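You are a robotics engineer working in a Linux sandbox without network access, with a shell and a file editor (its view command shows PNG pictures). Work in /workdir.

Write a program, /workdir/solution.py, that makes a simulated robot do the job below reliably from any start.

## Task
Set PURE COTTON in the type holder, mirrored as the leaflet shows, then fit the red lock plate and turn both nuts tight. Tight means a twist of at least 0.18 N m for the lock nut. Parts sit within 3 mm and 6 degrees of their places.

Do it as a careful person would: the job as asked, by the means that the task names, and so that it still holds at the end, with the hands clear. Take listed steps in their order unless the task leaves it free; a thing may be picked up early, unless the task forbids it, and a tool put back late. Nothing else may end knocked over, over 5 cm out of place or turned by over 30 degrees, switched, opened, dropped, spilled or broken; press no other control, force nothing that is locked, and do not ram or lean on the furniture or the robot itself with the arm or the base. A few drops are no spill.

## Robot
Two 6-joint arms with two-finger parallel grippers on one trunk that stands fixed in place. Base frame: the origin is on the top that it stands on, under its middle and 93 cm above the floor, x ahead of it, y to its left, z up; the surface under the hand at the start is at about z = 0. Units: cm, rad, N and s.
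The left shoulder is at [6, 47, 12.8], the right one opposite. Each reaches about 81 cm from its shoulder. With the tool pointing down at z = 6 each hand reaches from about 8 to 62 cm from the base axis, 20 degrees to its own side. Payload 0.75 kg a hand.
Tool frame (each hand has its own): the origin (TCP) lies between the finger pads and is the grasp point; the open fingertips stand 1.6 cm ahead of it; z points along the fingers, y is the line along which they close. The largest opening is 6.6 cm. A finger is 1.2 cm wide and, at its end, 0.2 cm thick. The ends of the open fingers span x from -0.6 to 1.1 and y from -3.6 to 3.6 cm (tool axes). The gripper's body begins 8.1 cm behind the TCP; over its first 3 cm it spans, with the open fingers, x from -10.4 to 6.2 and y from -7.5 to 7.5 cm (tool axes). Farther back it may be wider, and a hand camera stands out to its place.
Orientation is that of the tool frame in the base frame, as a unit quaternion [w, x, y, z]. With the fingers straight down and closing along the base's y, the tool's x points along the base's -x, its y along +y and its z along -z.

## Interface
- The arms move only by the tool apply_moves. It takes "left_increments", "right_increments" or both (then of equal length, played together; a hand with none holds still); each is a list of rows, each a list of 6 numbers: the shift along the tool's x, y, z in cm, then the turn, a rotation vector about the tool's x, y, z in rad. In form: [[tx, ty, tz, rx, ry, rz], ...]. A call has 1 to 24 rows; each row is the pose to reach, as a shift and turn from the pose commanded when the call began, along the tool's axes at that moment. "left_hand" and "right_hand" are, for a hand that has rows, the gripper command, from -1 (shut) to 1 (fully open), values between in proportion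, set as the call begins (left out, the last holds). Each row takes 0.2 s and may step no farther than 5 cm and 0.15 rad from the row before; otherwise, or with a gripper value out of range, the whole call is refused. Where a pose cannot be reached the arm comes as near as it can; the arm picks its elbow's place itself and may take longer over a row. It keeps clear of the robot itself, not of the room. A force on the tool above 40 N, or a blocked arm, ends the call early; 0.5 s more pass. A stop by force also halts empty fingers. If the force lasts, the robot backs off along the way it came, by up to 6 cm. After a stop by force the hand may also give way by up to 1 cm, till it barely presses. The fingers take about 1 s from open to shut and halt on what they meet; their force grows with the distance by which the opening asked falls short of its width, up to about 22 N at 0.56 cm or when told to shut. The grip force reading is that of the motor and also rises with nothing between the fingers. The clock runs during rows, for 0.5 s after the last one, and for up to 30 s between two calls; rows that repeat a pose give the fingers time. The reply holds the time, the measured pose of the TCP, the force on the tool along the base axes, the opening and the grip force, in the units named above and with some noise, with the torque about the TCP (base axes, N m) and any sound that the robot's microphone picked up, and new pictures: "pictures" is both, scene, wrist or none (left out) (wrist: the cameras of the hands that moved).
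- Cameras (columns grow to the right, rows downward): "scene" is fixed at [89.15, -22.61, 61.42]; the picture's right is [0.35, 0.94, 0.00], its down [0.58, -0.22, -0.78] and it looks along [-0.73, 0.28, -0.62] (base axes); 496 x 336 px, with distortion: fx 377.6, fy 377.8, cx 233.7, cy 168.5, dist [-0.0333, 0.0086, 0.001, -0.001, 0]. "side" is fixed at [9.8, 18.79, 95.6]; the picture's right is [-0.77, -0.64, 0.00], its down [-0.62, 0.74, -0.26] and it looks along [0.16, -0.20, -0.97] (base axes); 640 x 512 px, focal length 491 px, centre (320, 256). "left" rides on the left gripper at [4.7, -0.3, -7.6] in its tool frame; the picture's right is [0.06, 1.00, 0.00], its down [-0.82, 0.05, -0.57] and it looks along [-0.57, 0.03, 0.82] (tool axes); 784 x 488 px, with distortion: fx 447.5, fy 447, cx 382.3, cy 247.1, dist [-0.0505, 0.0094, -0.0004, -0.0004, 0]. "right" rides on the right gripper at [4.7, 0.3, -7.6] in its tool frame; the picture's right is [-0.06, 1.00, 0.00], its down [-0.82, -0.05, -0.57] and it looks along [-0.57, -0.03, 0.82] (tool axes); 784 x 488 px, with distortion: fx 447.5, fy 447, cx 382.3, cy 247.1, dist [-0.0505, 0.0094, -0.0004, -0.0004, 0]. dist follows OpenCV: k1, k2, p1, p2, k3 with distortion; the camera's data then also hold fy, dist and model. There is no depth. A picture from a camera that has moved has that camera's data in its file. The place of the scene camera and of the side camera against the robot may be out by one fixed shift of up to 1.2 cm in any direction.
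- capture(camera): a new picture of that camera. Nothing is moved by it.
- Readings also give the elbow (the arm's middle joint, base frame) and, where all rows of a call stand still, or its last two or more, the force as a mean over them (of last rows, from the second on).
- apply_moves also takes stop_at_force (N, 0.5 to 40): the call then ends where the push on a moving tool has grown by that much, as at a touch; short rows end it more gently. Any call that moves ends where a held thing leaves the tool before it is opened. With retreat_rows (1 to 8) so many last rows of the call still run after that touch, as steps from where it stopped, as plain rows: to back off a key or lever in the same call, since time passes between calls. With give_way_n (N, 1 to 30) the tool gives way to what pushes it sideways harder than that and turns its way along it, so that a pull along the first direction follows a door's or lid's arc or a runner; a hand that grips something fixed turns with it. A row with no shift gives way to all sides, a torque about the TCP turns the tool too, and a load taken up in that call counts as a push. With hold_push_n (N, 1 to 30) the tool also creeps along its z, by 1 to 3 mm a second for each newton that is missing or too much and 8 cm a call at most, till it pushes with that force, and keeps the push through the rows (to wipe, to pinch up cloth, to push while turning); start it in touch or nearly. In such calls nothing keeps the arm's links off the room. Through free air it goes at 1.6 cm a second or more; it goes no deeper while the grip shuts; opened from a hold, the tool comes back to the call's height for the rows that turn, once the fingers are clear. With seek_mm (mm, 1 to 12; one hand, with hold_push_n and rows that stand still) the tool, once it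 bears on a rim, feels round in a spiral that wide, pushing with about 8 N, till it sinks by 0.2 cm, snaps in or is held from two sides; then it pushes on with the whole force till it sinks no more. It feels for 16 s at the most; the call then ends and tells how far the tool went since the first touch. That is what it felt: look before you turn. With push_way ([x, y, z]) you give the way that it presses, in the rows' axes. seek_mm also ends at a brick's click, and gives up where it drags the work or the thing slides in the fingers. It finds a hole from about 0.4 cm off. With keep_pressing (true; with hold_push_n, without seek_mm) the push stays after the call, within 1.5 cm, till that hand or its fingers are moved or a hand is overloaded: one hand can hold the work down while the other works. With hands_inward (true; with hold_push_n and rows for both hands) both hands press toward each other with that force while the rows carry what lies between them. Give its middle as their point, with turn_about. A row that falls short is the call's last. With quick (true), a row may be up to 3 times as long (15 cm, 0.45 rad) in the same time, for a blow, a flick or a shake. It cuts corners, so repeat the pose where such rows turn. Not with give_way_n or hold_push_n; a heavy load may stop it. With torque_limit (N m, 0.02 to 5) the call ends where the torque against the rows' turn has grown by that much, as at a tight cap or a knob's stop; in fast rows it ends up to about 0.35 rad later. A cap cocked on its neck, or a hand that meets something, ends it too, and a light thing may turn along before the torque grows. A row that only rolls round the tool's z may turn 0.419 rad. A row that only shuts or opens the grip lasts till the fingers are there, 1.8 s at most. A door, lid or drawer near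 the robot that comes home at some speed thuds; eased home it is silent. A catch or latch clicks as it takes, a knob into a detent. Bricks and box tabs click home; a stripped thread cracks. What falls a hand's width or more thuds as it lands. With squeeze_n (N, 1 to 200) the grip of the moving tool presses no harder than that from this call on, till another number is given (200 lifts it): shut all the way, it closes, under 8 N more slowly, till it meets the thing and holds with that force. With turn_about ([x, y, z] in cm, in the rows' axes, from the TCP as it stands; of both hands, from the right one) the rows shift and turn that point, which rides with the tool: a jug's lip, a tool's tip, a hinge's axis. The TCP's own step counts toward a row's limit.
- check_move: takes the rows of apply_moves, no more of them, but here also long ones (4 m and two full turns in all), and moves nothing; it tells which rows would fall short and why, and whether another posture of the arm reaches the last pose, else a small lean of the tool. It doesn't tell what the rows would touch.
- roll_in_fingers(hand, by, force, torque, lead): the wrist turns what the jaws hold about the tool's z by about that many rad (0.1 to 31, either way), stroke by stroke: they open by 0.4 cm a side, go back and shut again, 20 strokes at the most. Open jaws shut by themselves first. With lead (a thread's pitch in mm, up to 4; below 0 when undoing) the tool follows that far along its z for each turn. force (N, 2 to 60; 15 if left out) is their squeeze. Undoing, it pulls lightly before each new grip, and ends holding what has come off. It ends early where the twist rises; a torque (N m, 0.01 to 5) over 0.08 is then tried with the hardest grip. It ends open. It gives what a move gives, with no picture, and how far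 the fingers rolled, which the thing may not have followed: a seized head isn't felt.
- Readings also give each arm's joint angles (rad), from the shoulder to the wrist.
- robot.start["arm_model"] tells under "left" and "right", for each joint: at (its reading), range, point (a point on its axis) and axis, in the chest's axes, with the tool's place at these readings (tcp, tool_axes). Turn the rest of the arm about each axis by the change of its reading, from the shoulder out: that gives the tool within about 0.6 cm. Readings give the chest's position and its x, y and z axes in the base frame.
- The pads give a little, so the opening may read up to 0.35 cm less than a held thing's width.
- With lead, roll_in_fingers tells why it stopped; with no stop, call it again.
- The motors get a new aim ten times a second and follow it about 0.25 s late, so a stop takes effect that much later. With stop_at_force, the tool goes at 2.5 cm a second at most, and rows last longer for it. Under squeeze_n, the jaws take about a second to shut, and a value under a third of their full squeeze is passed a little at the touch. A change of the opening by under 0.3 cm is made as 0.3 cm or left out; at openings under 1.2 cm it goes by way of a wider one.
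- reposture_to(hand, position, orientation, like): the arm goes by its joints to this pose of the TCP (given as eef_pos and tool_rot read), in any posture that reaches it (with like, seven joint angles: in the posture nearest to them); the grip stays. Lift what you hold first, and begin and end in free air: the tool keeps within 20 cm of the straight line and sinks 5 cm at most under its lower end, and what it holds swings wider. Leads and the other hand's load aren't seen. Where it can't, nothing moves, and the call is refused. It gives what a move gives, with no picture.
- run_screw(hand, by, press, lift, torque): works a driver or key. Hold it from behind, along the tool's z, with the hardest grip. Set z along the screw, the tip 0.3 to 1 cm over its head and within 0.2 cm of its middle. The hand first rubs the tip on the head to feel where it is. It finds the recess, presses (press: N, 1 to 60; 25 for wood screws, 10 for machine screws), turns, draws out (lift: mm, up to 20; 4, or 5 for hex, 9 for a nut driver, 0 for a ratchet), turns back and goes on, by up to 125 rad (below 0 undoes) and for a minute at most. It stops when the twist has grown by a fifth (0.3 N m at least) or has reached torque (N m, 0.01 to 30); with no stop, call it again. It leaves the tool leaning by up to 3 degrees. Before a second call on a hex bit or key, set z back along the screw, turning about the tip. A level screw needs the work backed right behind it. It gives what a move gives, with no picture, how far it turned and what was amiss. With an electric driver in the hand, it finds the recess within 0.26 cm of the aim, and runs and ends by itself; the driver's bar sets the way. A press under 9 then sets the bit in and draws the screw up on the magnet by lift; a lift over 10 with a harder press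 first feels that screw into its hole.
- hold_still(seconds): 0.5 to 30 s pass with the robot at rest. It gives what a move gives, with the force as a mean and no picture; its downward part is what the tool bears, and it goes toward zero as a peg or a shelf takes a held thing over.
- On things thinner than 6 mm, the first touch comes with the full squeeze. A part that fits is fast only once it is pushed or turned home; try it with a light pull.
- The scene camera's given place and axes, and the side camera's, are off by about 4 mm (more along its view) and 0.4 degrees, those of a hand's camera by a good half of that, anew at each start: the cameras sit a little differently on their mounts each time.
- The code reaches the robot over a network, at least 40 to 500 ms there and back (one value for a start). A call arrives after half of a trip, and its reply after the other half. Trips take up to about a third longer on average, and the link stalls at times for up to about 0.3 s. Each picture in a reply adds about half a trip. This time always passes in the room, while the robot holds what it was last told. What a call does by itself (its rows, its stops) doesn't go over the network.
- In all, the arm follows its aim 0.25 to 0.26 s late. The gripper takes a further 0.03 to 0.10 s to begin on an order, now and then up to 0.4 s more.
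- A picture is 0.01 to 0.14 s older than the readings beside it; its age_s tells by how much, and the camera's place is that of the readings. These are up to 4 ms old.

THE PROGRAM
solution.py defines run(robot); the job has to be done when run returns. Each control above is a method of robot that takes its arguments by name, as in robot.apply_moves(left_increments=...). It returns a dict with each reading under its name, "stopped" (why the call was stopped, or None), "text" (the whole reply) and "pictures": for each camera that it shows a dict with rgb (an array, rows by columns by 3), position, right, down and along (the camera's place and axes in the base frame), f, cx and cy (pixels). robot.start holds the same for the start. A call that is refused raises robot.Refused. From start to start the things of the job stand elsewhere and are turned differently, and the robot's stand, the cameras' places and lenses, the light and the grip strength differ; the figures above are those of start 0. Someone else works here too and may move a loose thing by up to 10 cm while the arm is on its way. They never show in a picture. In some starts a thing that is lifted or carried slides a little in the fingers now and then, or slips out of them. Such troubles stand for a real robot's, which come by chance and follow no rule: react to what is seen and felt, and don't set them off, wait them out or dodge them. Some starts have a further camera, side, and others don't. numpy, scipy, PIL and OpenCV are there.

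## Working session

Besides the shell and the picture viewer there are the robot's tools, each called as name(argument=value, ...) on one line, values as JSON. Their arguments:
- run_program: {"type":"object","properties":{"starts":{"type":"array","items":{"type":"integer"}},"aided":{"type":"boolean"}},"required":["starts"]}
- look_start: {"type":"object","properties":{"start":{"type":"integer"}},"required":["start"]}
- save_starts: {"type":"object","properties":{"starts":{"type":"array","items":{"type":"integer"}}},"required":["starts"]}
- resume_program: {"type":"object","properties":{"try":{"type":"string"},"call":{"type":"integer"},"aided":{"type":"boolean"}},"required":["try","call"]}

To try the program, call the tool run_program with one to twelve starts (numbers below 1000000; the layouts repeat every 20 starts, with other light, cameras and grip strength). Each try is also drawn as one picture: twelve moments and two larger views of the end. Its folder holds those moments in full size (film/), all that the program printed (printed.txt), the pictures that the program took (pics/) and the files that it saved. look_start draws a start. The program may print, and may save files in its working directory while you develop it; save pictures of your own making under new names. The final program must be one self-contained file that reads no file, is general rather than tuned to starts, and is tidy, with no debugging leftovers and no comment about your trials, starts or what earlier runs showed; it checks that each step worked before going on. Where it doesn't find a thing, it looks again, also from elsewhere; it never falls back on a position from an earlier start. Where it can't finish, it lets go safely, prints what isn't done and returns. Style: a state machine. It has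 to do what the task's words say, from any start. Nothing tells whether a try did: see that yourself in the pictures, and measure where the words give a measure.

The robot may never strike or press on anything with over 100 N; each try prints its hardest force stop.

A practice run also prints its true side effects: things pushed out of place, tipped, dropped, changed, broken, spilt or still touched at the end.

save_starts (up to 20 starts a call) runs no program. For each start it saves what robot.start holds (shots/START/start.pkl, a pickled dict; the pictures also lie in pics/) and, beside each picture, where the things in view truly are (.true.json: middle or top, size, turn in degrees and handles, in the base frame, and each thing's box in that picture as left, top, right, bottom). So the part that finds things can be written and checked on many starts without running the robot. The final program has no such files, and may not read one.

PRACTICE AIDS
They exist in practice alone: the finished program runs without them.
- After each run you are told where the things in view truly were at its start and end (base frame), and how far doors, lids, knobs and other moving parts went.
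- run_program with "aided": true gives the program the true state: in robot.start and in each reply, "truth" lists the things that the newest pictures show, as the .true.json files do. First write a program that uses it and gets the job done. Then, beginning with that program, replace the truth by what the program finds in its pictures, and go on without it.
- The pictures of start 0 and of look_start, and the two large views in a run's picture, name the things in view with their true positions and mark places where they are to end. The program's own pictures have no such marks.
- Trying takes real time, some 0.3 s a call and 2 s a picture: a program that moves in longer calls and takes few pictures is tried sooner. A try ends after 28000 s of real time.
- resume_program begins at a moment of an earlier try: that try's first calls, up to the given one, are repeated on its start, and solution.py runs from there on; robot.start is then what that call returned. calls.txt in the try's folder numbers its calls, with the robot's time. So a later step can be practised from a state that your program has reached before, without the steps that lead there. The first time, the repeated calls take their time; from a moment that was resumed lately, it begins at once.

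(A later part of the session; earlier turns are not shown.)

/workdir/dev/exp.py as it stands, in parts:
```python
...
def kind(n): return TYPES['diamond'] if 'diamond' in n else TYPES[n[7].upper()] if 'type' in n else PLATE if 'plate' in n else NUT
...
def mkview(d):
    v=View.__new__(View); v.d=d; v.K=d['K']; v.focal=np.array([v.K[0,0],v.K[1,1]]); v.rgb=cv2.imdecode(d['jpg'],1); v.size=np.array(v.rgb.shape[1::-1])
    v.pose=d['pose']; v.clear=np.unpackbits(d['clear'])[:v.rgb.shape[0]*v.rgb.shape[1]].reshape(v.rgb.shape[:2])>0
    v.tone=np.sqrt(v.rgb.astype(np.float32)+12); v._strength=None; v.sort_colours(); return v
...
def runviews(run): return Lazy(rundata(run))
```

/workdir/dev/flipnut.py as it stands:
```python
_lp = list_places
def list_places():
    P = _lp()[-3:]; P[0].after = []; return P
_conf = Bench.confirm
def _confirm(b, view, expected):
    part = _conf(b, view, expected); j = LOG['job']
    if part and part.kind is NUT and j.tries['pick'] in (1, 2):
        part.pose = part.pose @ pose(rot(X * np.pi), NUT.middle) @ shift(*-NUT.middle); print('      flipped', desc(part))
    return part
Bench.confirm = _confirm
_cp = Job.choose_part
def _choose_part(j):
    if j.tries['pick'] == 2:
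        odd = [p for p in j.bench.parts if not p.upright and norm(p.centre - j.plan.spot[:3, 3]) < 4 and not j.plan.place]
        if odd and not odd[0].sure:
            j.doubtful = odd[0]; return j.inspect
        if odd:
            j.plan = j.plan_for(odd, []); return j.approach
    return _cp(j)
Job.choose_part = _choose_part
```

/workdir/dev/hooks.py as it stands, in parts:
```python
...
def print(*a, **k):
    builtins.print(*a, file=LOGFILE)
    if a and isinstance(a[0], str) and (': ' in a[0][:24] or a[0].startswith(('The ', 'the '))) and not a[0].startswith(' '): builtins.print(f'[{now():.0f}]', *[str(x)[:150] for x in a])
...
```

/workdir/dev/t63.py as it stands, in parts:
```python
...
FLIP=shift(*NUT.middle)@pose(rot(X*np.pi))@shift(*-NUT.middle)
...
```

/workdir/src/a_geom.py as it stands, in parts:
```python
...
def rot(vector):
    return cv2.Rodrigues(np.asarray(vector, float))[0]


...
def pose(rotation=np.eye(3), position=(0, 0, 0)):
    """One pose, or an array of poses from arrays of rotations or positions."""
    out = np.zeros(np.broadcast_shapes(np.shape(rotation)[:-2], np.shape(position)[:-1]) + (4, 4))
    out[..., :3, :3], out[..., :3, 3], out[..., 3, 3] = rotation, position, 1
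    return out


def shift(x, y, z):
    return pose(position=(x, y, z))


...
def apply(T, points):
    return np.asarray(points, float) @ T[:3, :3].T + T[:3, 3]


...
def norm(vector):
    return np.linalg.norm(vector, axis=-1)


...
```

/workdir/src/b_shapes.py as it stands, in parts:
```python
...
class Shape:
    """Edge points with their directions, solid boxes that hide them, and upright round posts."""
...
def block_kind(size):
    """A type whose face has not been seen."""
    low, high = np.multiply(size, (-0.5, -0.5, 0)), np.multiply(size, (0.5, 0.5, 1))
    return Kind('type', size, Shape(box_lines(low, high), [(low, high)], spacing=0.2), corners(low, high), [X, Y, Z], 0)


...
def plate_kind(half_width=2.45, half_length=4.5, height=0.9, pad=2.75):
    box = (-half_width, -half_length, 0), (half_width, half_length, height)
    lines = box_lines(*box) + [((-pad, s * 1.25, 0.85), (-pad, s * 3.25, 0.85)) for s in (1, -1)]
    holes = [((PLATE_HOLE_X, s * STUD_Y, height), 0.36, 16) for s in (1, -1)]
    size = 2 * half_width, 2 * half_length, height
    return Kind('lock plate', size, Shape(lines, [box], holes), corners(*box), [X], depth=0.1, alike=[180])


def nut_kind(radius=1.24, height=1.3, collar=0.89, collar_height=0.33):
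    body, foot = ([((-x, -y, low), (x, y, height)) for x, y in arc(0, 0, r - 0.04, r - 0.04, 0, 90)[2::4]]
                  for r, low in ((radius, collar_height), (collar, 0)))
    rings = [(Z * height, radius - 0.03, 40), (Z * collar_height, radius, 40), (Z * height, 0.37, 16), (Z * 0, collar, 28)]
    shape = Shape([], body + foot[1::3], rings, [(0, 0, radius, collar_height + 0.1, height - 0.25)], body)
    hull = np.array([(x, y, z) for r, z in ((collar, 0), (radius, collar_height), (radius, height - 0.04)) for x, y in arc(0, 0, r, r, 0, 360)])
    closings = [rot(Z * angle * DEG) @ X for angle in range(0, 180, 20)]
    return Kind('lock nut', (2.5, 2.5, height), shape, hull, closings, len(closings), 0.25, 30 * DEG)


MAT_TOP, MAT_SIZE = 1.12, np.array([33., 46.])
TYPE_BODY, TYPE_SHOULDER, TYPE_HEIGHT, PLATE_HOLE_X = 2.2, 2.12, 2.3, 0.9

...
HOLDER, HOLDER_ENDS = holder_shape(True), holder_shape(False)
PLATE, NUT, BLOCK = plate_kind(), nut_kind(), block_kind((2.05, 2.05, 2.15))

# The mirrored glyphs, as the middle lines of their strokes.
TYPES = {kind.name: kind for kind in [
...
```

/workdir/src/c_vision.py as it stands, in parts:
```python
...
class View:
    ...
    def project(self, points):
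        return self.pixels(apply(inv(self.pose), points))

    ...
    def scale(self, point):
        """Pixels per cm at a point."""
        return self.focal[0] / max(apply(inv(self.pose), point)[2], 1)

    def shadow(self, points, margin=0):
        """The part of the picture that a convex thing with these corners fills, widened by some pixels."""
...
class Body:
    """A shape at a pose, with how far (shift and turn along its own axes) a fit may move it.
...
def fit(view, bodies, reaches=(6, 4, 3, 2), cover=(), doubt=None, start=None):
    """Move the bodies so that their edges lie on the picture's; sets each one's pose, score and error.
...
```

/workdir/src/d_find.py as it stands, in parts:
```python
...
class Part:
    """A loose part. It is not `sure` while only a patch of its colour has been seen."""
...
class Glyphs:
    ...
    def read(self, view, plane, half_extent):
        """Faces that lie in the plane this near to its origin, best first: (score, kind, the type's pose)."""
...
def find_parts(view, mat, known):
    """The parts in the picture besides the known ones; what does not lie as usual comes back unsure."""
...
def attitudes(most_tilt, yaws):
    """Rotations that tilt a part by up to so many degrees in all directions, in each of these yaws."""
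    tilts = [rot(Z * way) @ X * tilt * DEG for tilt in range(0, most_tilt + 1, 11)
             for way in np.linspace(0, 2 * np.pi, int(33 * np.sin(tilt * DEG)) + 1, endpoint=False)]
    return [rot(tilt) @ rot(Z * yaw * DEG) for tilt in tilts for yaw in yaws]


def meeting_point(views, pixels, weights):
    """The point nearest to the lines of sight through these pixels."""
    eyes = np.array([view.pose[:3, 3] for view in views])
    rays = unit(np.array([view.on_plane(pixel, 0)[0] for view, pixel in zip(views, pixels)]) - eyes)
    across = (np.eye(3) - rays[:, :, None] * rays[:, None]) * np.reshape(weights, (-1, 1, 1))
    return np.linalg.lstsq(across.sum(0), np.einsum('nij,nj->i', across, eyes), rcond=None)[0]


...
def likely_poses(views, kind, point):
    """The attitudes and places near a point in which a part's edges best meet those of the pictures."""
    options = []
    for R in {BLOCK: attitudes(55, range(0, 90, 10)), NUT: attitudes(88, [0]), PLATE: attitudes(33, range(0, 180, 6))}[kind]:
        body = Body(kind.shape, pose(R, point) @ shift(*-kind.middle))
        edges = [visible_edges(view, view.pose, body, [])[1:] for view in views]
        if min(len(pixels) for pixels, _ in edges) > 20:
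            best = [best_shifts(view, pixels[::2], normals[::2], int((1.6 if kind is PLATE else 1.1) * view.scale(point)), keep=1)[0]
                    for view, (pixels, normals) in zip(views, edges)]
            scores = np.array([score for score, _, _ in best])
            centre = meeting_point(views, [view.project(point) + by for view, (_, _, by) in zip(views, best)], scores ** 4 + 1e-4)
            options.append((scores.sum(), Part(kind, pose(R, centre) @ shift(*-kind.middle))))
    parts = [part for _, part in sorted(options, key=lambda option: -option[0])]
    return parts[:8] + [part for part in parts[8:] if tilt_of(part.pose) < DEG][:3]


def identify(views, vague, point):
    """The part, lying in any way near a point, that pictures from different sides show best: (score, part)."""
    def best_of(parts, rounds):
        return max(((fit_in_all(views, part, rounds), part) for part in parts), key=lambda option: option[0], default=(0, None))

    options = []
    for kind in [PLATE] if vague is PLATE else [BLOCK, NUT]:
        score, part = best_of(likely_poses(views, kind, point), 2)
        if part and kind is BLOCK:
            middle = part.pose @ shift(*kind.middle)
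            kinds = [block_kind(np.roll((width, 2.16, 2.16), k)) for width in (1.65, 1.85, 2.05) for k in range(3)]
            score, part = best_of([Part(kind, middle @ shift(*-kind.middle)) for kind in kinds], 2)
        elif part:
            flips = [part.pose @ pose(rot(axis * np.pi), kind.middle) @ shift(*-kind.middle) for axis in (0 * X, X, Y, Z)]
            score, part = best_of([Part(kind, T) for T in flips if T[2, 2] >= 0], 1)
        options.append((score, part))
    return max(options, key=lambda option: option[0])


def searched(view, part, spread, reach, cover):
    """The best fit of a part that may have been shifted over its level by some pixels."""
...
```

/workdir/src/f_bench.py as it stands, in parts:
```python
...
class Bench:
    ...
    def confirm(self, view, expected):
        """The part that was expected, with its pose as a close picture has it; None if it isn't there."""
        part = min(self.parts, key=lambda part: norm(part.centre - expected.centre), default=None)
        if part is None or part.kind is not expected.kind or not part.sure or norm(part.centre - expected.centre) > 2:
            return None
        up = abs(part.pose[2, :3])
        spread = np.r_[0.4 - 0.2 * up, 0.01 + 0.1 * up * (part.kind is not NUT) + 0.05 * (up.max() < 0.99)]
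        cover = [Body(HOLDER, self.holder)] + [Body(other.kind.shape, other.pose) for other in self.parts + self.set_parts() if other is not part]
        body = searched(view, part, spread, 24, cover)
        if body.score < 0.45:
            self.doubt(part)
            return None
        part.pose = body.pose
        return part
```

View /workdir/view/a.png

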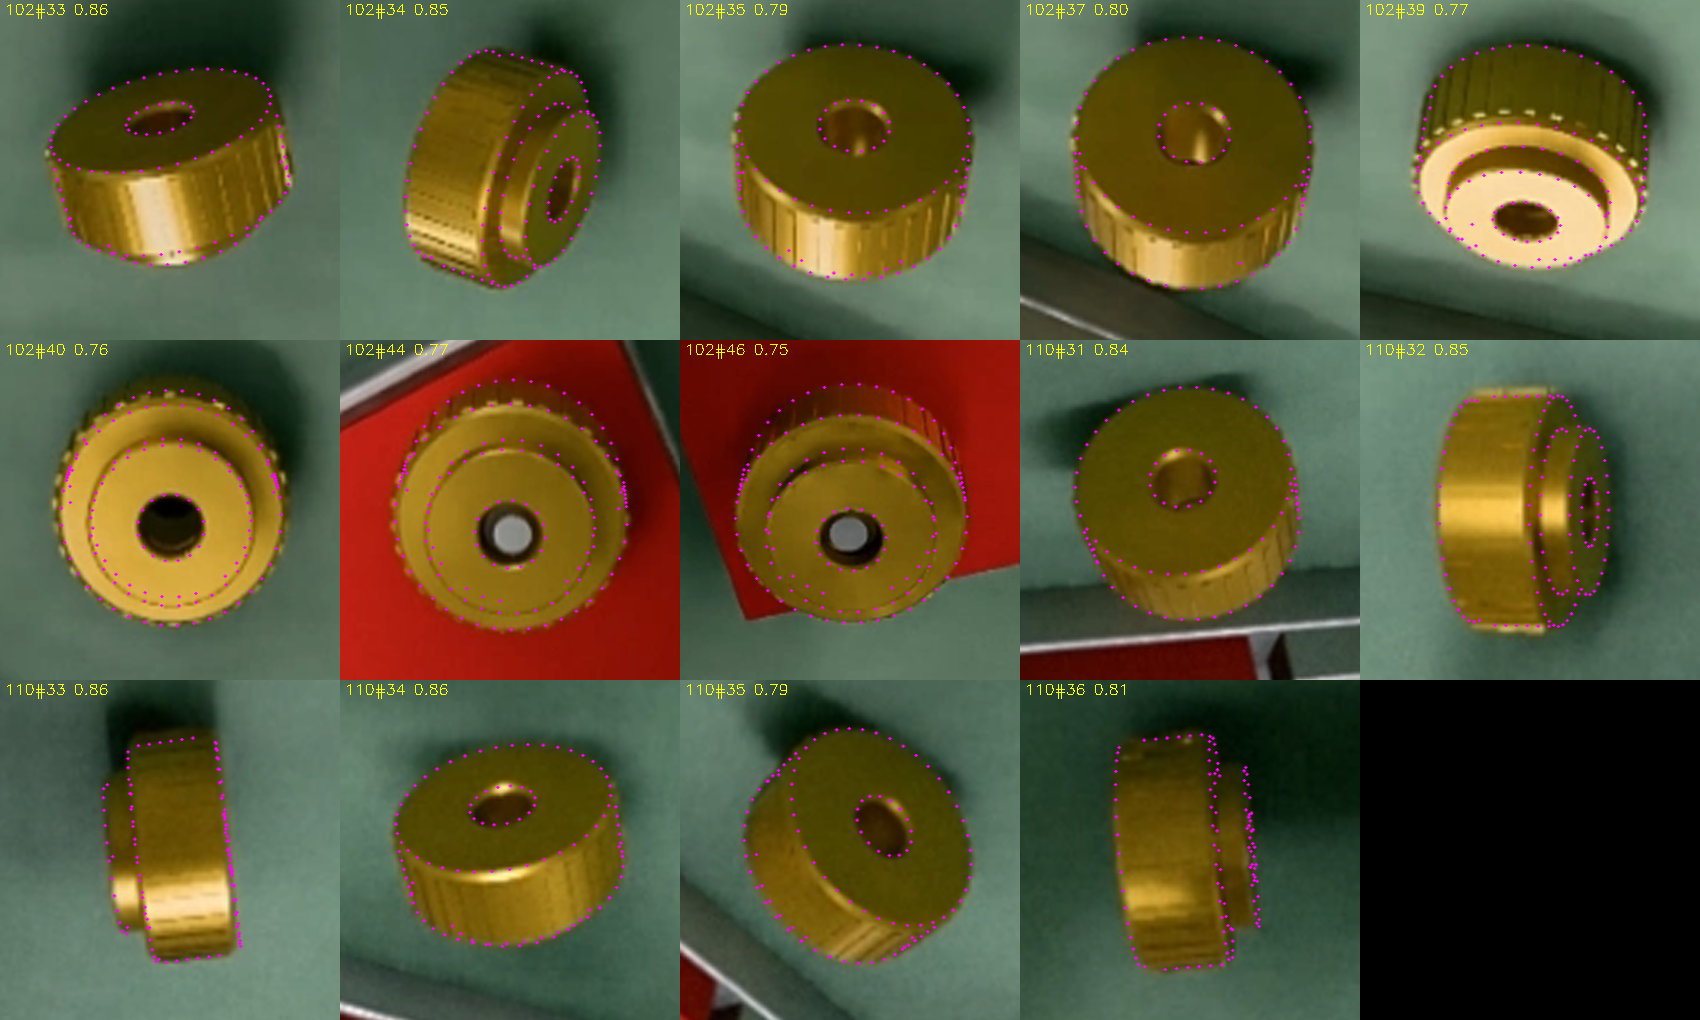

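```bash
cd /workdir; python3 - <<'EOF'
p='src/b_shapes.py'; s=open(p).read()
s=s.replace('''    rings = [(Z * height, radius - 0.03, 40), (Z * collar_height, radius, 40), (Z * height, 0.37, 16), (Z * 0, collar, 28)]
''','''    rings = [(Z * z, r, count) for z, r, count in ((height, 0.37, 16), (height, radius - 0.03, 40), (collar_height, radius, 40),
                                                   (collar_height - 0.02, collar, 28), (0, collar, 28), (0, 0.37, 16))]
''')
open(p,'w').write(s)
EOF
cd dev; cat > t65.py <<'EOF'
from exp import *
from t63 import items,FLIP
R=[]
for run,i,d,c,tilt in items:
    if norm(c-d['pose'][:3,3])>22: continue
    v=mkview(d)
    if v.shadow(apply(shift(*c-NUT.middle),NUT.hull))[~v.clear].any(): continue
    P=[p for p in find_parts(v,d['mat'],[]) if norm(v.project(p.centre)-v.project(c))<1.5*v.scale(c)]
    if not P or P[0].kind is not NUT: print('not found',run,i,d['state'],tilt); continue
    sp=np.array([.4,.4,.2,.01,.01,.01]); a,b=[searched(v,Part(NUT,P[0].pose@F),sp,24,[]) for F in(np.eye(4),FLIP)]
    r=Body(Shape(rings=[(Z*0,.89,28)]),b.pose); fit(v,[r],(2,))
    R.append((tilt,a.score,b.score,r.score))
    if tilt>90 or b.score>a.score-.12 or r.score>.45: print(run,i,d['state'],np.array(R[-1]))
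R=np.array(R); U=R[R[:,0]<90]; print(len(U),np.percentile(U[:,2]-U[:,1],(50,95,100)),np.percentile(U[:,3],(50,95,100)))
EOF
python3 t65.py
```

```text
386
not found 023_start124 65 inspect 0
not found 023_start124 122 release 0
not found 024_start126 135 approach 0
not found 024_start128 113 inspect 0
not found 024_start128 157 release 0
not found 024_start128 164 reach_nut 0
not found 024_start128 165 run_nut_down 0
not found 024_start128 166 run_nut_down 0
not found 024_start128 168 run_nut_down 0
not found 024_start128 170 run_nut_down 0
not found 024_start128 172 run_nut_down 0
not found 024_start128 173 tighten_nut 0
not found 025_start125 99 approach 0
not found 025_start130 92 approach 0
not found 025_start132 83 release 0
not found 025_start137 143 approach 0
not found 025_start138 106 approach 0
not found 025_start138 123 approach 0
not found 026_start159 31 approach 0
027_start102 39 put_aside [180.     0.7    0.77   0.88]
027_start102 40 approach [180.     0.71   0.73   0.91]
149 [-0.29 -0.19 -0.13] [0.09 0.34 0.41]
```

```bash
cd /workdir; python3 - <<'EOF'
p='src/d_find.py'; s=open(p).read()
s=s.replace("NUT: attitudes(88, [0])","NUT: attitudes(176, [0])")
s=s.replace("for T in flips if T[2, 2] >= 0], 1)","for T in flips if kind is NUT or T[2, 2] >= 0], 1)")
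s=s.rstrip('\n')+'''


def searched_flat_nut(view, centre, *search):
    """The best fit of a nut that lies flat, which is upside down if the collar shows on top."""
    upright, over = (searched(view, Part(NUT, pose(rot(X * angle), centre) @ shift(*-NUT.middle)), *search) for angle in (0, np.pi))
    collar = Body(NUT_COLLAR, over.pose)
    fit(view, [collar], (2,))
    return over if collar.score > 0.65 else upright


'''
open(p,'w').write(s)
p='src/b_shapes.py'; s=open(p).read()
s=s.replace("PLATE, NUT, BLOCK = plate_kind(), nut_kind(), block_kind((2.05, 2.05, 2.15))\n","PLATE, NUT, BLOCK = plate_kind(), nut_kind(), block_kind((2.05, 2.05, 2.15))\nNUT_COLLAR = Shape(rings=[(0 * Z, COLLAR_RADIUS, 28)])\n")
s=s.replace("def nut_kind(radius=1.24, height=1.3, collar=0.89, collar_height=0.33):\n","def nut_kind(radius=1.24, height=1.3, collar_height=0.33):\n    collar = COLLAR_RADIUS\n")
s=s.replace("TYPE_BODY, TYPE_SHOULDER, TYPE_HEIGHT, PLATE_HOLE_X = 2.2, 2.12, 2.3, 0.9","TYPE_BODY, TYPE_SHOULDER, TYPE_HEIGHT, PLATE_HOLE_X, COLLAR_RADIUS = 2.2, 2.12, 2.3, 0.9, 0.89")
open(p,'w').write(s)
p='src/f_bench.py'; s=open(p).read()
s=s.replace('''        body = searched(view, part, spread, 24, cover)
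''','''        flat_nut = part.kind is NUT and up[2] > 0.99
        body = searched_flat_nut(view, part.centre, spread, 24, cover) if flat_nut else searched(view, part, spread, 24, cover)
''')
open(p,'w').write(s)
EOF
cd dev; cat > t66.py <<'EOF'
from exp import *
for run,sets in (('027_start110',[(32,33),(33,34),(34,35),(35,36),(32,33,34)]),('027_start102',[(33,34),(39,40),(34,35)])):
    V=runviews(run)
    for idx in sets:
        vs=[V[i] for i in idx]; t=min((t for t in vs[0].d['truth'] if 'nut' in t['name'] and t['tilt']>50),key=lambda t:norm(np.array(t['centre'])-vs[0].pose[:3,3]))
        mids=[v.project(min(find_parts(v,v.d['mat'],[]),key=lambda p:norm(v.project(p.centre)-v.project(np.array(t['centre'])))).centre) for v in vs]
        t0=time.time(); sc,p=identify(vs,BLOCK,meeting_point(vs,mids,np.ones(len(vs)))); print(run,idx,'%.2f'%sc,p.kind.name,p.centre,p.pose[:3,2],t['centre'],t['tilt'],'%.1fs'%(time.time()-t0))
EOF
python3 t66.py; cat flipnut.py >/dev/null; cat t46.py
```

```text
027_start110 (32, 33) 0.76 lock nut [21.38 -9.29  2.5 ] [-0.95 -0.32 -0.01] [20.7, -9.8, 2.4] 90 2.6s
027_start110 (33, 34) 0.76 lock nut [21.52 -9.39  2.2 ] [-0.95 -0.31 -0.02] [20.7, -9.8, 2.4] 90 2.7s
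027_start110 (34, 35) 0.80 lock nut [21.43 -9.34  2.44] [-0.95 -0.31 -0.03] [20.7, -9.8, 2.4] 90 2.6s
027_start110 (35, 36) 0.75 lock nut [21.42 -9.36  2.49] [-0.95 -0.3  -0.01] [20.7, -9.8, 2.4] 90 2.7s
027_start110 (32, 33, 34) 0.82 lock nut [21.38 -9.32  2.42] [-0.95 -0.32 -0.01] [20.7, -9.8, 2.4] 90 4.1s
027_start102 (33, 34) 0.80 lock nut [30.85  2.96  2.47] [0.87 0.49 0.01] [31.0, 2.7, 2.4] 90 2.6s
027_start102 (39, 40) 0.75 lock nut [30.55  0.81  1.94] [ 0.04 -0.01 -1.  ] [30.7, 0.5, 1.8] 180 3.1s
027_start102 (34, 35) 0.77 lock nut [30.83  2.98  2.48] [0.87 0.49 0.01] [31.0, 2.7, 2.4] 90 2.8s
from d20 import *
def desc(p): return p and f"{p.kind.name}{p.kind.size.round(2) if p.kind.name=='type' else ''}t{tilt_of(p.pose)/DEG:.0f}"
for s in (map(int,sys.argv[1:]) if len(sys.argv)>1 else RUNS):
    V,sv,things,mat,H=data(s)
    cal=Calibration(); cal.put_holder(H,.1); b=Bench(mat,cal)
    for v in sv: b.observe(v)
    groups={}
    for v in V:
        if v.d['state'].startswith('cand'): groups.setdefault(tuple(v.d['state'].split()[1:4]),[]).append(v)
    for c,g in groups.items():
        c=np.array(c,float); t=min(things[1:],key=lambda t:norm(t['at']-c)); vague=min(b.parts,key=lambda p:norm(p.centre-c))
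        if len(g)<2: continue
        direct=[any(p.sure and p.kind is kind(t['name']) and norm(p.centre-t['at'])<1 for p in find_parts(v,mat,[])) for v in g]
        if t['tilt']<2 and any(direct): print(s,kind(t['name']).name,'direct',direct); continue
        for pair in ([g[0],g[2]],[g[0],g[2],g[1]],g) if len(g)==4 else [g]:
            t0=time.time(); score,part=identify(pair,PLATE if 'plate' in t['name'] else BLOCK,vague.centre)
            face,clear=(read_block(levelled(part),pair,b.outward(c)) if part and part.kind.name=='type' else (part,True))
            print(s,kind(t['name']).name,t['tilt'],len(pair),'%.2f'%score,desc(part),'->',desc(face),clear,'out %.1f'%(face.pose[:3,2]@b.outward(c) if face else 0),'d %.1f'%norm(t['at']-c),'%.1fs'%(time.time()-t0))
            if clear and part and score>.72: break
```

```bash
cd /workdir; ls; cat build.sh; wc -l src/*
```

```text
__pycache__
backups
build.sh
dev
pics
runs
shots
solution.py
src
start0
view
#!/bin/sh
# build.sh            -> final solution.py ;  build.sh dev [extra.py] -> with logging hooks
cd /workdir
cat src/*.py > solution.py
if [ "$1" = dev ]; then cat dev/hooks.py $2 >> solution.py; fi
python3 -m py_compile solution.py
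   107 src/a_geom.py
   183 src/b_shapes.py
   233 src/c_vision.py
   327 src/d_find.py
   315 src/e_arm.py
   184 src/f_bench.py
   158 src/g_plan.py
   179 src/h_skills.py
   493 src/i_job.py
  2179 total
```

```bash
cd /workdir; cat src/i_job.py
```

```text
# ---------------------------------------------------------------- the state machine

class Job(Skills):
    """Each state does one step and returns the next state."""
    NUT_OPENING = 4.8
    TIGHT = 0.24  # N m as the wrist reads it: 0.18 on the nut, and the wrist's own friction

    def __init__(self, robot):
        super().__init__(robot)
        self.tries = collections.Counter()
        self.plan = self.doubtful = self.unseen = self.nut = self.stroke = None
        self.survey_views, self.checked = [], False

    def run(self):
        state = self.prepare
        while state:
            try:
                state = state()
            except (Trouble, self.link.robot.Refused) as trouble:
                print(f'{state.__name__}: {trouble}')
                self.bench.holder_known &= not isinstance(trouble, HolderLost)
                state = self.recover if self.may('recover', 30) else None
        self.finish()

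    def may(self, what, limit):
        self.tries[what] += 1
        return self.tries[what] <= limit

    # Getting to know the bench

    def prepare(self):
        """Find the hand cameras' mounts and the mat, and get one arm out of the way."""
        pictures = self.link.robot.start['pictures']
        for arm in self.arms:
            arm.calibrate_mount(pictures[arm.side])
        mat = find_mat([View(picture) for picture in pictures.values()])
        self.bench = Bench(shift(35, 0, 0) if mat is None else mat, self.calibration)
        self.park(self.arms[1])
        return self.find_holder

    def find_holder(self):
        """Look for the holder from above, and tell its two ends apart."""
        if not self.may('find holder', 10):
            return None
        bench, calibration = self.bench, self.calibration
        for n, (x, y) in enumerate([(-4, -1), (3, 0), (-7, -9), (-7, 9), (7, -9), (7, 9)], self.tries['find holder'] - 1):
            target = apply(bench.mat, (x, y, MAT_TOP))
            bearing = self.bearing_of(target) - n % 3 * 0.7
            rough = find_holder(self.look_at(target, 33, bearing, 15 * DEG), bench.mat)
            if rough is not None:
                view = self.look_at(rough[:3, 3], 28, bearing + wrap(yaw_of(rough) + np.pi / 2 * n - bearing, np.pi), 25 * DEG)
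                rough = find_holder(view, bench.mat)
            if rough is not None:
                cover = [self.see_load(view)] if self.arm.load else []
                matches = []
                for turn in (0, np.pi):
                    calibration.put_holder(rough @ pose(rot(Z * turn)), 1.2)
                    matches.append(self.match_holder(view, cover, by_ends=True))
                worse, best = sorted(matches, key=lambda match: match.score)
                calibration.put_holder(best.holder, 3)
                if best.score > worse.score + 0.1 and self.learn(view, best):
                    bench.holder_known = True
                    return self.choose
        return self.find_holder

    def calibrate(self):
        """Learn the working arm's errors from pictures of the holder from several sides."""
        centre, good = self.bench.holder[:3, 3] + Z, 0
        for bearing, slant, distance in ((0, 40, 21), (70, 30, 22), (130, 40, 19), (-60, 45, 19), (-125, 28, 22), (30, 20, 25), (180, 35, 22)):
            view = self.look_at(centre, distance, self.bearing_of(centre) + bearing * DEG, slant * DEG)
            good += self.learn(view, self.match_holder(view, by_ends=True))
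            if good == 5:
                break
        if good < 4:
            raise HolderLost('the holder was not seen often enough')
        self.arm.calibrated = True
        return self.choose

    def begin_survey(self):
        """Mark the ground on which parts are to be looked for, more of it each time."""
        if not self.may('survey', 8):
            return None
        bench = self.bench
        spots = apply(bench.mat, grid(np.arange(-27.5, 19, 2), np.arange(-26, 35, 2), [2.5]))
        near = beyond_mat(bench.mat, spots) < 3.3 + 3 * (self.tries['survey'] - 1)
        self.unseen, self.survey_views = spots[near & (Terrain(bench.mat, []).over(spots, 0.5) > 0)], []
        bench.forget()
        if self.tries['survey'] % 3 == 0:
            bench.foreign = []
        return self.check_holder if bench.set_parts() else self.choose

    def survey(self):
        """Take pictures with the working arm of as much of the unseen ground as it can see well."""
        arm, bench = self.arm, self.bench
        rounds = self.tries['survey']
        targets = apply(bench.mat, grid(np.linspace(-15, 15, 5), np.linspace(-21, 21, 6), [2.5])) + (rounds - 1) % 3
        tools, rays = viewpoints(arm, bench.terrain(), targets, 28 - 3 * ((rounds - 1) % 2))
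        tools = tools[angle_between(rays, -Z) < 28 * DEG]
        shows = arm.would_show(tools, self.unseen)
        last = all(other.surveyed == rounds or other is arm for other in self.arms)
        while True:
            best = (shows.sum(1) / (6 + arm.effort(tools))).argmax()
            if shows[best].sum() < (1 if last else 14):
                break
            self.travel(tools[best], opening=arm.FULL_GAP)
            self.survey_views.append(arm.look())
            self.unseen, shows = self.unseen[~shows[best]], shows[:, ~shows[best]]
        arm.surveyed = rounds
        if not last:
            self.use(next(other for other in self.arms if other is not arm))
            return self.choose
        for view in self.survey_views:
            view.pose = view.camera_model(self.calibration.mean)
        mat = find_mat(self.survey_views)
        bench.mat = bench.mat if mat is None else mat
        for view in self.survey_views:
            bench.observe(view)
        self.unseen, self.survey_views = None, []
        return self.choose

    def inspect(self):
        """Look from several sides at something that does not lie as parts usually do, till it is clear."""
        bench, vague = self.bench, self.doubtful
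        outward, taken, views, middles = bench.outward(vague.centre), [], [], []
        others = bench.set_parts() + [other for other in bench.parts if other.sure]
        bench.parts.remove(vague)
        bench.foreign.append(vague)
        score, part = 0, None
        for turn, slant in ((30, 25), (-100, 45), (150, 45), (-160, 40), (80, 40)):
            bearing = np.arctan2(-outward[1], -outward[0]) + (turn + 40 * self.tries['survey'] - 40) * DEG
            view = self.look_at(vague.centre, 21 if vague.kind is PLATE else 17, bearing, slant * DEG, self.arms, taken)
            seen = min(find_parts(view, bench.mat, others), key=lambda seen: apart(view, vague, seen), default=None)
            taken.append(view)
            if seen is None or apart(view, vague, seen) > 2.6:
                if len(taken) > len(views) + 1:
                    break
                continue
            if seen.sure and not bench.on_holder(seen):
                score, part = 1, seen
                break
            views.append(view)
            middles.append(view.project(seen.centre))
            if len(views) > 1:
                score, part = identify(views, vague.kind, meeting_point(views, middles, np.ones(len(views))))
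                part, clear = part and levelled(part), True
                if part and not part.kind.fitting:
                    part, clear = read_block(part, views, outward)
                if part and clear and score > 0.74 or len(views) > 2 and score < 0.45:
                    break
        if not views:
            bench.foreign.remove(vague)
            for view in taken:
                bench.observe(view)
        elif part and score > (0.6 if beyond_mat(bench.mat, part.centre) < 2 else 0.72):
            bench.foreign.remove(vague)
            place = bench.place_of(part)
            if place:
                place.filled = True
            else:
                bench.add(part)
        return self.choose

    # Deciding

    def choose(self):
        """Decide what has to be done next."""
        bench, places = self.bench, self.bench.open_places()
        if not self.may('step', 200):
            return None
        if not bench.holder_known:
            return self.find_holder
        if self.arm.load:
            return self.choose_for_load
        if not self.arm.calibrated:
            return self.calibrate
        if self.unseen is not None:
            return self.survey
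        if not self.tries['survey']:
            return self.begin_survey
        self.nut = next((place for place in bench.places if place.kind is NUT and place.filled and not place.tight), None)
        if not self.checked and (self.nut or not places or places[0].kind is PLATE):
            return self.check_holder
        if self.nut:
            return self.reach_nut
        return self.choose_part if places else None

    def choose_part(self):
        """Plan for a part that is needed now; failing that, find out more or make room."""
        bench, places = self.bench, self.bench.open_places()
        strays = [part for part in bench.parts if bench.on_holder(part)]
        known = [part for part in strays or bench.parts if part.sure]
        wanted = [part for part in known if strays or any(part.kind is place.kind for place in places)]
        lying = [part for part in known if not part.upright and part.kind not in (PLATE, NUT) and places[0].kind in TYPES.values()]
        self.plan = self.plan_for(wanted) or self.plan_for(lying)
        if self.plan:
            return self.approach
        unsure = [part for part in strays or bench.parts if not part.sure and (strays or (part.kind is PLATE) == (places[0].kind is PLATE))]
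        if unsure and not wanted:
            self.doubtful = min(unsure, key=lambda part: beyond_mat(bench.mat, part.centre))
            return self.inspect
        for part in wanted + lying:
            for other in sorted(bench.parts, key=lambda other: norm(other.centre - part.centre))[1:]:
                if norm(other.centre - part.centre) < 4 + other.kind.size.max():
                    self.doubtful, self.plan = other, self.plan_for([other] * other.sure, [])
                    if self.plan or not other.sure:
                        return self.approach if other.sure else self.inspect
            self.plan = plan_push(bench, self.arms, part)
            if self.plan:
                return self.approach
        return self.begin_survey

    def plan_for(self, parts, places=None, arms=None):
        """The best plan that takes one of these parts to an open place, or else brings it nearer to that."""
        bench = self.bench
        places = bench.open_places() if places is None else places
        grips = [[grip._replace(cost=grip.cost + 4 * (grip.arm is not self.arm)) for grip in grips_of(bench, arms or self.arms, part)]
                 for part in parts]
        plans = [plan_fit(bench, some, place) for part, some in zip(parts, grips) for place in places if place.kind is part.kind]
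        if not any(plans):
            plans = [plan_put(bench, self.arms, some) for some in grips]
        return min(filter(None, plans), key=lambda plan: plan.cost, default=None)

    def choose_for_load(self):
        """After a hitch, try the same place once more, and else put the part down."""
        bench, plan = self.bench, self.plan
        grips = [plan.grip._replace(hold=self.arm.load.pose)]
        again = plan.place in bench.open_places() and self.may((plan.place, self.tries['pick']), 2)
        self.plan = (again and plan_fit(bench, grips, plan.place)) or plan_put(bench, self.arms, grips, anyhow=True)
        if not self.plan:
            self.plan = plan
            return None
        return self.set_part if self.plan.place else self.put_aside

    # Moving a part

    def approach(self):
        """Hover over the part, look at it from close by and plan again with what is seen."""
        bench, grip = self.bench, self.plan.grip
        self.use(grip.arm)
        hover = grip.part.pose @ grip.tool @ APPROACH
        self.travel(hover, self.arm.FULL_GAP)
        view = self.arm.look()
        bench.observe(view)
        part = bench.confirm(view, grip.part)
        places = [self.plan.place] if self.plan.place else []
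        plan = part and (self.plan_for([part], places, [self.arm]) or not grip.opening and plan_push(bench, [self.arm], part))
        if not plan:
            return self.choose
        self.plan = plan
        change = pose_to_twist(inv(hover) @ part.pose @ plan.grip.tool @ APPROACH)
        near = norm(change[:3]) < 1.6 and norm(change[3:]) < 25 * DEG
        return self.go_down if near or not self.may(('approach', self.tries['step']), 2) else self.approach

    def go_down(self):
        """Lower the fingers round the part, or beside it."""
        arm, grip = self.arm, self.plan.grip
        tool = grip.part.pose @ grip.tool
        if norm(rotvec(arm.tool[:3, :3].T @ tool[:3, :3])) > 25 * DEG:
            self.travel(tool @ APPROACH)
        arm.nudge(tool @ shift(0, 0, -2.8), 1., opening=grip.opening)
        self.steer(tool @ shift(0, 0, -2.1), (0.15, 0.15, 0.5), 2)
        if (abs(self.steer(tool, (0.15, 0.15, 0.25), 5)) > (0.4, 0.4, 0.55)).any():
            self.bench.doubt(grip.part)
            raise Trouble('the fingers do not get down to the part')
        return self.pick if grip.opening else self.push

    def pick(self):
        """Take hold, check the opening and lift."""
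        arm, grip = self.arm, self.plan.grip
        part = grip.part
        self.tries['pick'] += 1
        arm.grip(0, rows=4)
        if abs(arm.gap + 0.08 - np.ptp(part.kind.hull @ grip.hold[1, :3])) > (0.33 if part.upright else 0.55):
            self.bench.doubt(part)
            raise Trouble('the part was not gripped')
        self.bench.parts.remove(part)
        arm.load = Part(part.kind, grip.hold.copy())
        arm.lift(Z * 4)
        return self.set_part if self.plan.place else self.put_aside

    def push(self):
        """Slide the part along with the shut fingers, and see where it has come to."""
        arm, part = self.arm, self.plan.grip.part
        tool, way = part.pose @ self.plan.grip.tool, (self.plan.spot - part.pose)[:3, 3]
        for length in np.linspace(0, norm(way) + 0.8, 5)[1:]:
            self.steer(shift(*unit(way) * length) @ tool, 0.3, 2)
        part.pose = self.plan.spot
        self.bench.add(part)
        arm.lift(tool[:3, :3] @ APPROACH[:3, 3] - 0.5 * unit(way))
        arm.grip(arm.FULL_GAP)
        self.bench.observe(arm.look())
        return self.choose

    def put_aside(self):
        """Put the part down on the mat, and see how it has come to rest."""
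        arm, bench, plan = self.arm, self.bench, self.plan
        tool = plan.spot @ inv(plan.grip.hold)
        self.travel(shift(0, 0, 3.5) @ tool)
        self.see_load(arm.look())
        tool[2, 3] += MAT_TOP + 0.03 - apply(tool, arm.load.hull)[:, 2].min()
        self.steer(shift(0, 0, 0.8) @ tool, 0.4, 2)
        self.steer(tool, (0.4, 0.4, 0.15), 3)
        part = levelled(arm.carried, 40 * DEG)
        part.pose[2, 3] += MAT_TOP - part.hull[:, 2].min()
        self.let_go(min(plan.grip.opening + 0.6, arm.FULL_GAP), tool[:3, :3] @ APPROACH[:3, 3])
        bench.add(part)
        if not part.upright:
            bench.doubt(part)
        bench.observe(arm.look())
        return self.choose

    def set_part(self):
        """Bring the part over its place, and lower it between the rails or onto the studs.

        Further tries aim a little to either side, the way in which the camera tells least about the part.
        """
        arm, place, spot = self.arm, self.plan.place, self.plan.spot
        holder = self.bench.holder
        aside = 0.5 * (place.kind not in (PLATE, NUT))
        across = unit((spot @ inv(arm.load.pose))[:3, 0] * (1, 1, 0))
        aim = shift(*across * (0, 0.18, -0.18)[self.tries[place, self.tries['pick']]] * (not aside))

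        def goal(x, z):
            tool = holder @ shift(x, 0, z) @ aim @ spot @ inv(arm.load.pose)
            if not arm.can_reach(tool, 0.1):
                raise Trouble(f'the place of the {place.kind.name} is out of reach')
            return tool

        def offset():
            return (inv(holder) @ arm.carried.pose)[:3, 3] - spot[:3, 3]

        self.travel(goal(aside, place.entry + 3))
        holder = self.sight()
        self.steer(goal(aside, place.entry + 1.1), (0.2, 0.2, 0.4), 2)
        holder = self.sight()
        fine = 0.2 if aside else 0.07, 0.06, 0.25
        self.steer(goal(aside, place.entry + 0.3), fine, 5)
        for _ in range(4):
            arm.nudge(goal(aside, max(place.entry - 0.5, offset()[2] - 0.9)), 0.4)
            if offset()[2] < place.entry - 0.25:
                break
            self.steer(goal(aside, offset()[2]), fine, 2)
        else:
            raise Trouble(f'the {place.kind.name} does not go in')
        if aside:
            self.steer(goal(-0.05, 0.3), (0.09, 0.2, 0.3), 3)
        self.steer(goal(-0.05 * bool(aside), place.depth), (0.12, 0.2, 0.2), 2)
        holder = self.sight()
        if offset()[2] > place.entry - 0.22:
            raise Trouble(f'the {place.kind.name} has not gone in')
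        return self.release

    def release(self):
        """Let the part go in its place, and see that it sits there."""
        place = self.plan.place
        self.let_go(self.arm.gap + (0.5 if place.kind is PLATE else 1.6), Z * 4.5)
        place.filled, place.spot, self.checked = True, self.plan.spot, place.kind is NUT
        self.arm.grip(self.arm.FULL_GAP)
        view = self.arm.look()
        self.verify(view, self.see_holder(view), place)
        return self.choose

    def verify(self, view, holder, place):
        """See that a part sits in its place. If two pictures deny it, it and those after it are loose again."""
        for again in (False, True):
            if again:
                point = apply(holder @ place.spot, place.kind.middle)
                view = self.look_at(point, 16, yaw_of(holder) - np.sign(place.spot[1, 3]) * np.pi / 2, 35 * DEG, earlier=[view])
                holder = self.see_holder(view)
            body, off = self.see_place(view, holder, place)
            if body.score > 0.45 and (abs(off) < place.tolerance).all():
                return
        print(f'the {place.kind.name} does not sit in its place')
        self.bench.unfill(place, Part(place.kind, body.pose, body.score > 0.6))

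    def check_holder(self):
        """Look over everything that has been set, before the plate goes on and at the end."""
        bench = self.bench
        views = []
        for x in (-3, 3):
            point = apply(bench.holder, (x, 0, 3))
            views.append(self.look_at(point, 21, self.bearing_of(point), 10 * DEG))
            holder = self.see_holder(views[-1])
            for place in bench.places:
                if place.filled and (place.spot[0, 3] < 0) == (x < 0) and views[-1].sees(views[-1].project(apply(holder @ place.spot, place.kind.hull))).mean() > 0.8:
                    self.verify(views[-1], holder, place)
        self.checked = True
        return self.choose

    # Turning a nut

    def reach_nut(self):
        """Bring the open fingers down beside the nut, with the wrist wound back."""
        foot = (self.bench.holder @ self.nut.spot)[:3, 3] + Z * 0.5
        cost, tools, arm = min(((*self.over_nut(arm, foot), arm) for arm in self.arms), key=lambda o: o[0] + 0.01 * (o[2] is not self.arm))
        if tools is None:
            raise Trouble('the nut is out of reach')
        self.use(arm)
        self.stroke = arm.hand_of * arm.joints_for(tools[[0, -1]])[:, 5]
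        self.travel(tools[0] @ shift(0, 0, -3.5), self.NUT_OPENING)
        self.centre_on_nut(1.9, 0.3)
        return self.run_nut_down

    def centre_on_nut(self, height, within):
        """Bring the tips of the open fingers round the nut, so high over the plate."""
        view = self.arm.look()
        seat = self.see_holder(view) @ self.nut.spot
        body = max((fitted(view, NUT, seat @ shift(0, 0, z), (0.3, 0.3, 0.15, 0.02, 0.02, 0), (9, 5, 3, 2)) for z in (0, 0.3, 0.6)),
                   key=lambda body: body.score)
        if body.score < 0.45 or norm((body.pose - seat)[:2, 3]) > 0.6:
            self.checked = False
            raise Trouble('the nut is not on its stud')
        target = pose(self.arm.tool[:3, :3], (*body.pose[:2, 3], seat[2, 3] + height)) @ shift(0, 0, -TIP[2])
        within = np.array([within, within, 0.22])
        if (abs(self.steer(target, within, 5)) > within + 0.3).any():
            raise Trouble('the fingers do not come round the nut')

    def grip_nut(self, roll):
        """Wind the open hand to a roll, centre it on the nut and shut."""
        arm = self.arm
        arm.roll(roll - arm.rolled, 0.4)
        self.centre_on_nut(0.6, 0.1)
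        arm.grip(0, rows=4)
        if not 2.05 < arm.gap < 2.65:
            raise Trouble('the nut was not gripped')

    def run_nut_down(self):
        """One long stroke, which ends early where the nut meets the plate."""
        arm = self.arm
        if not self.may(('stroke', self.nut), 30):
            return None
        self.grip_nut(self.stroke[0])
        stopped = arm.roll(self.stroke[1] - self.stroke[0], 0.27, torque_limit=0.08)
        seated = stopped or arm.twist > self.TIGHT
        arm.grip(self.NUT_OPENING)
        return self.tighten_nut if seated else self.run_nut_down

    def tighten_nut(self):
        """Short strokes till the nut withstands the twist. How well the pads hold changes from grip to grip."""
        arm, twists = self.arm, []
        roll = np.clip(arm.rolled - 0.4, self.stroke[0], self.stroke[1] - 0.9)
        while len(twists) < 6 and max(twists, default=0) < self.TIGHT + 0.06:
            self.grip_nut(roll + 0.15 * (len(twists) % 3))
            arm.roll(0.41, 0.41)
            twists.append(arm.twist)
            arm.grip(self.NUT_OPENING)
            if len(twists) > 1 and max(twists) < 0.13:
                return self.run_nut_down
        self.nut.tight, self.checked = max(twists) > self.TIGHT, False
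        if not self.nut.tight and self.may(('tighten', self.nut), 3):
            return self.tighten_nut
        arm.lift(Z * 5)
        return self.choose if self.nut.tight else None

    # Hitches and the end

    def recover(self):
        """Get the hand free. A part that has left the fingers is looked for again."""
        arm = self.arm
        lost = arm.load
        arm.load = None
        arm.grip(None)
        if lost and arm.gap > 1.2:
            arm.load = lost
        else:
            arm.grip(min(max(arm.gap, 2.2) + 1.5, arm.FULL_GAP))
        if self.bench.terrain().headroom(arm.tool, arm.gap, arm.load) < 3:
            arm.lift(Z * 4.5)
        return self.begin_survey if lost and not arm.load else self.choose

    def finish(self):
        """Put down what is still held, take the hands away and tell what is not done."""
        for step in (self.put_down, lambda: self.park(self.arm)):
            try:
                step()
            except (Trouble, self.link.robot.Refused) as trouble:
                print(f'finish: {trouble}')
        undone = [f'the {p.kind.name} is not ' + ('tight' if p.filled else 'in its place')
                  for p in self.bench.places if not p.filled or p.kind is NUT and not p.tight]
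        print('Not done: ' + '; '.join(undone) + '.' if undone else 'The type is set, the plate is fitted and both nuts are tight.')

    def put_down(self):
        arm = self.arm
        if arm.load:
            self.plan = plan_put(self.bench, self.arms, [self.plan.grip], anyhow=True)
            if self.plan:
                self.put_aside()
        elif self.bench.terrain().headroom(arm.tool, arm.gap) < 2:
            self.let_go(max(arm.gap, self.NUT_OPENING), Z * 5)


def run(robot):
    Job(robot).run()
```

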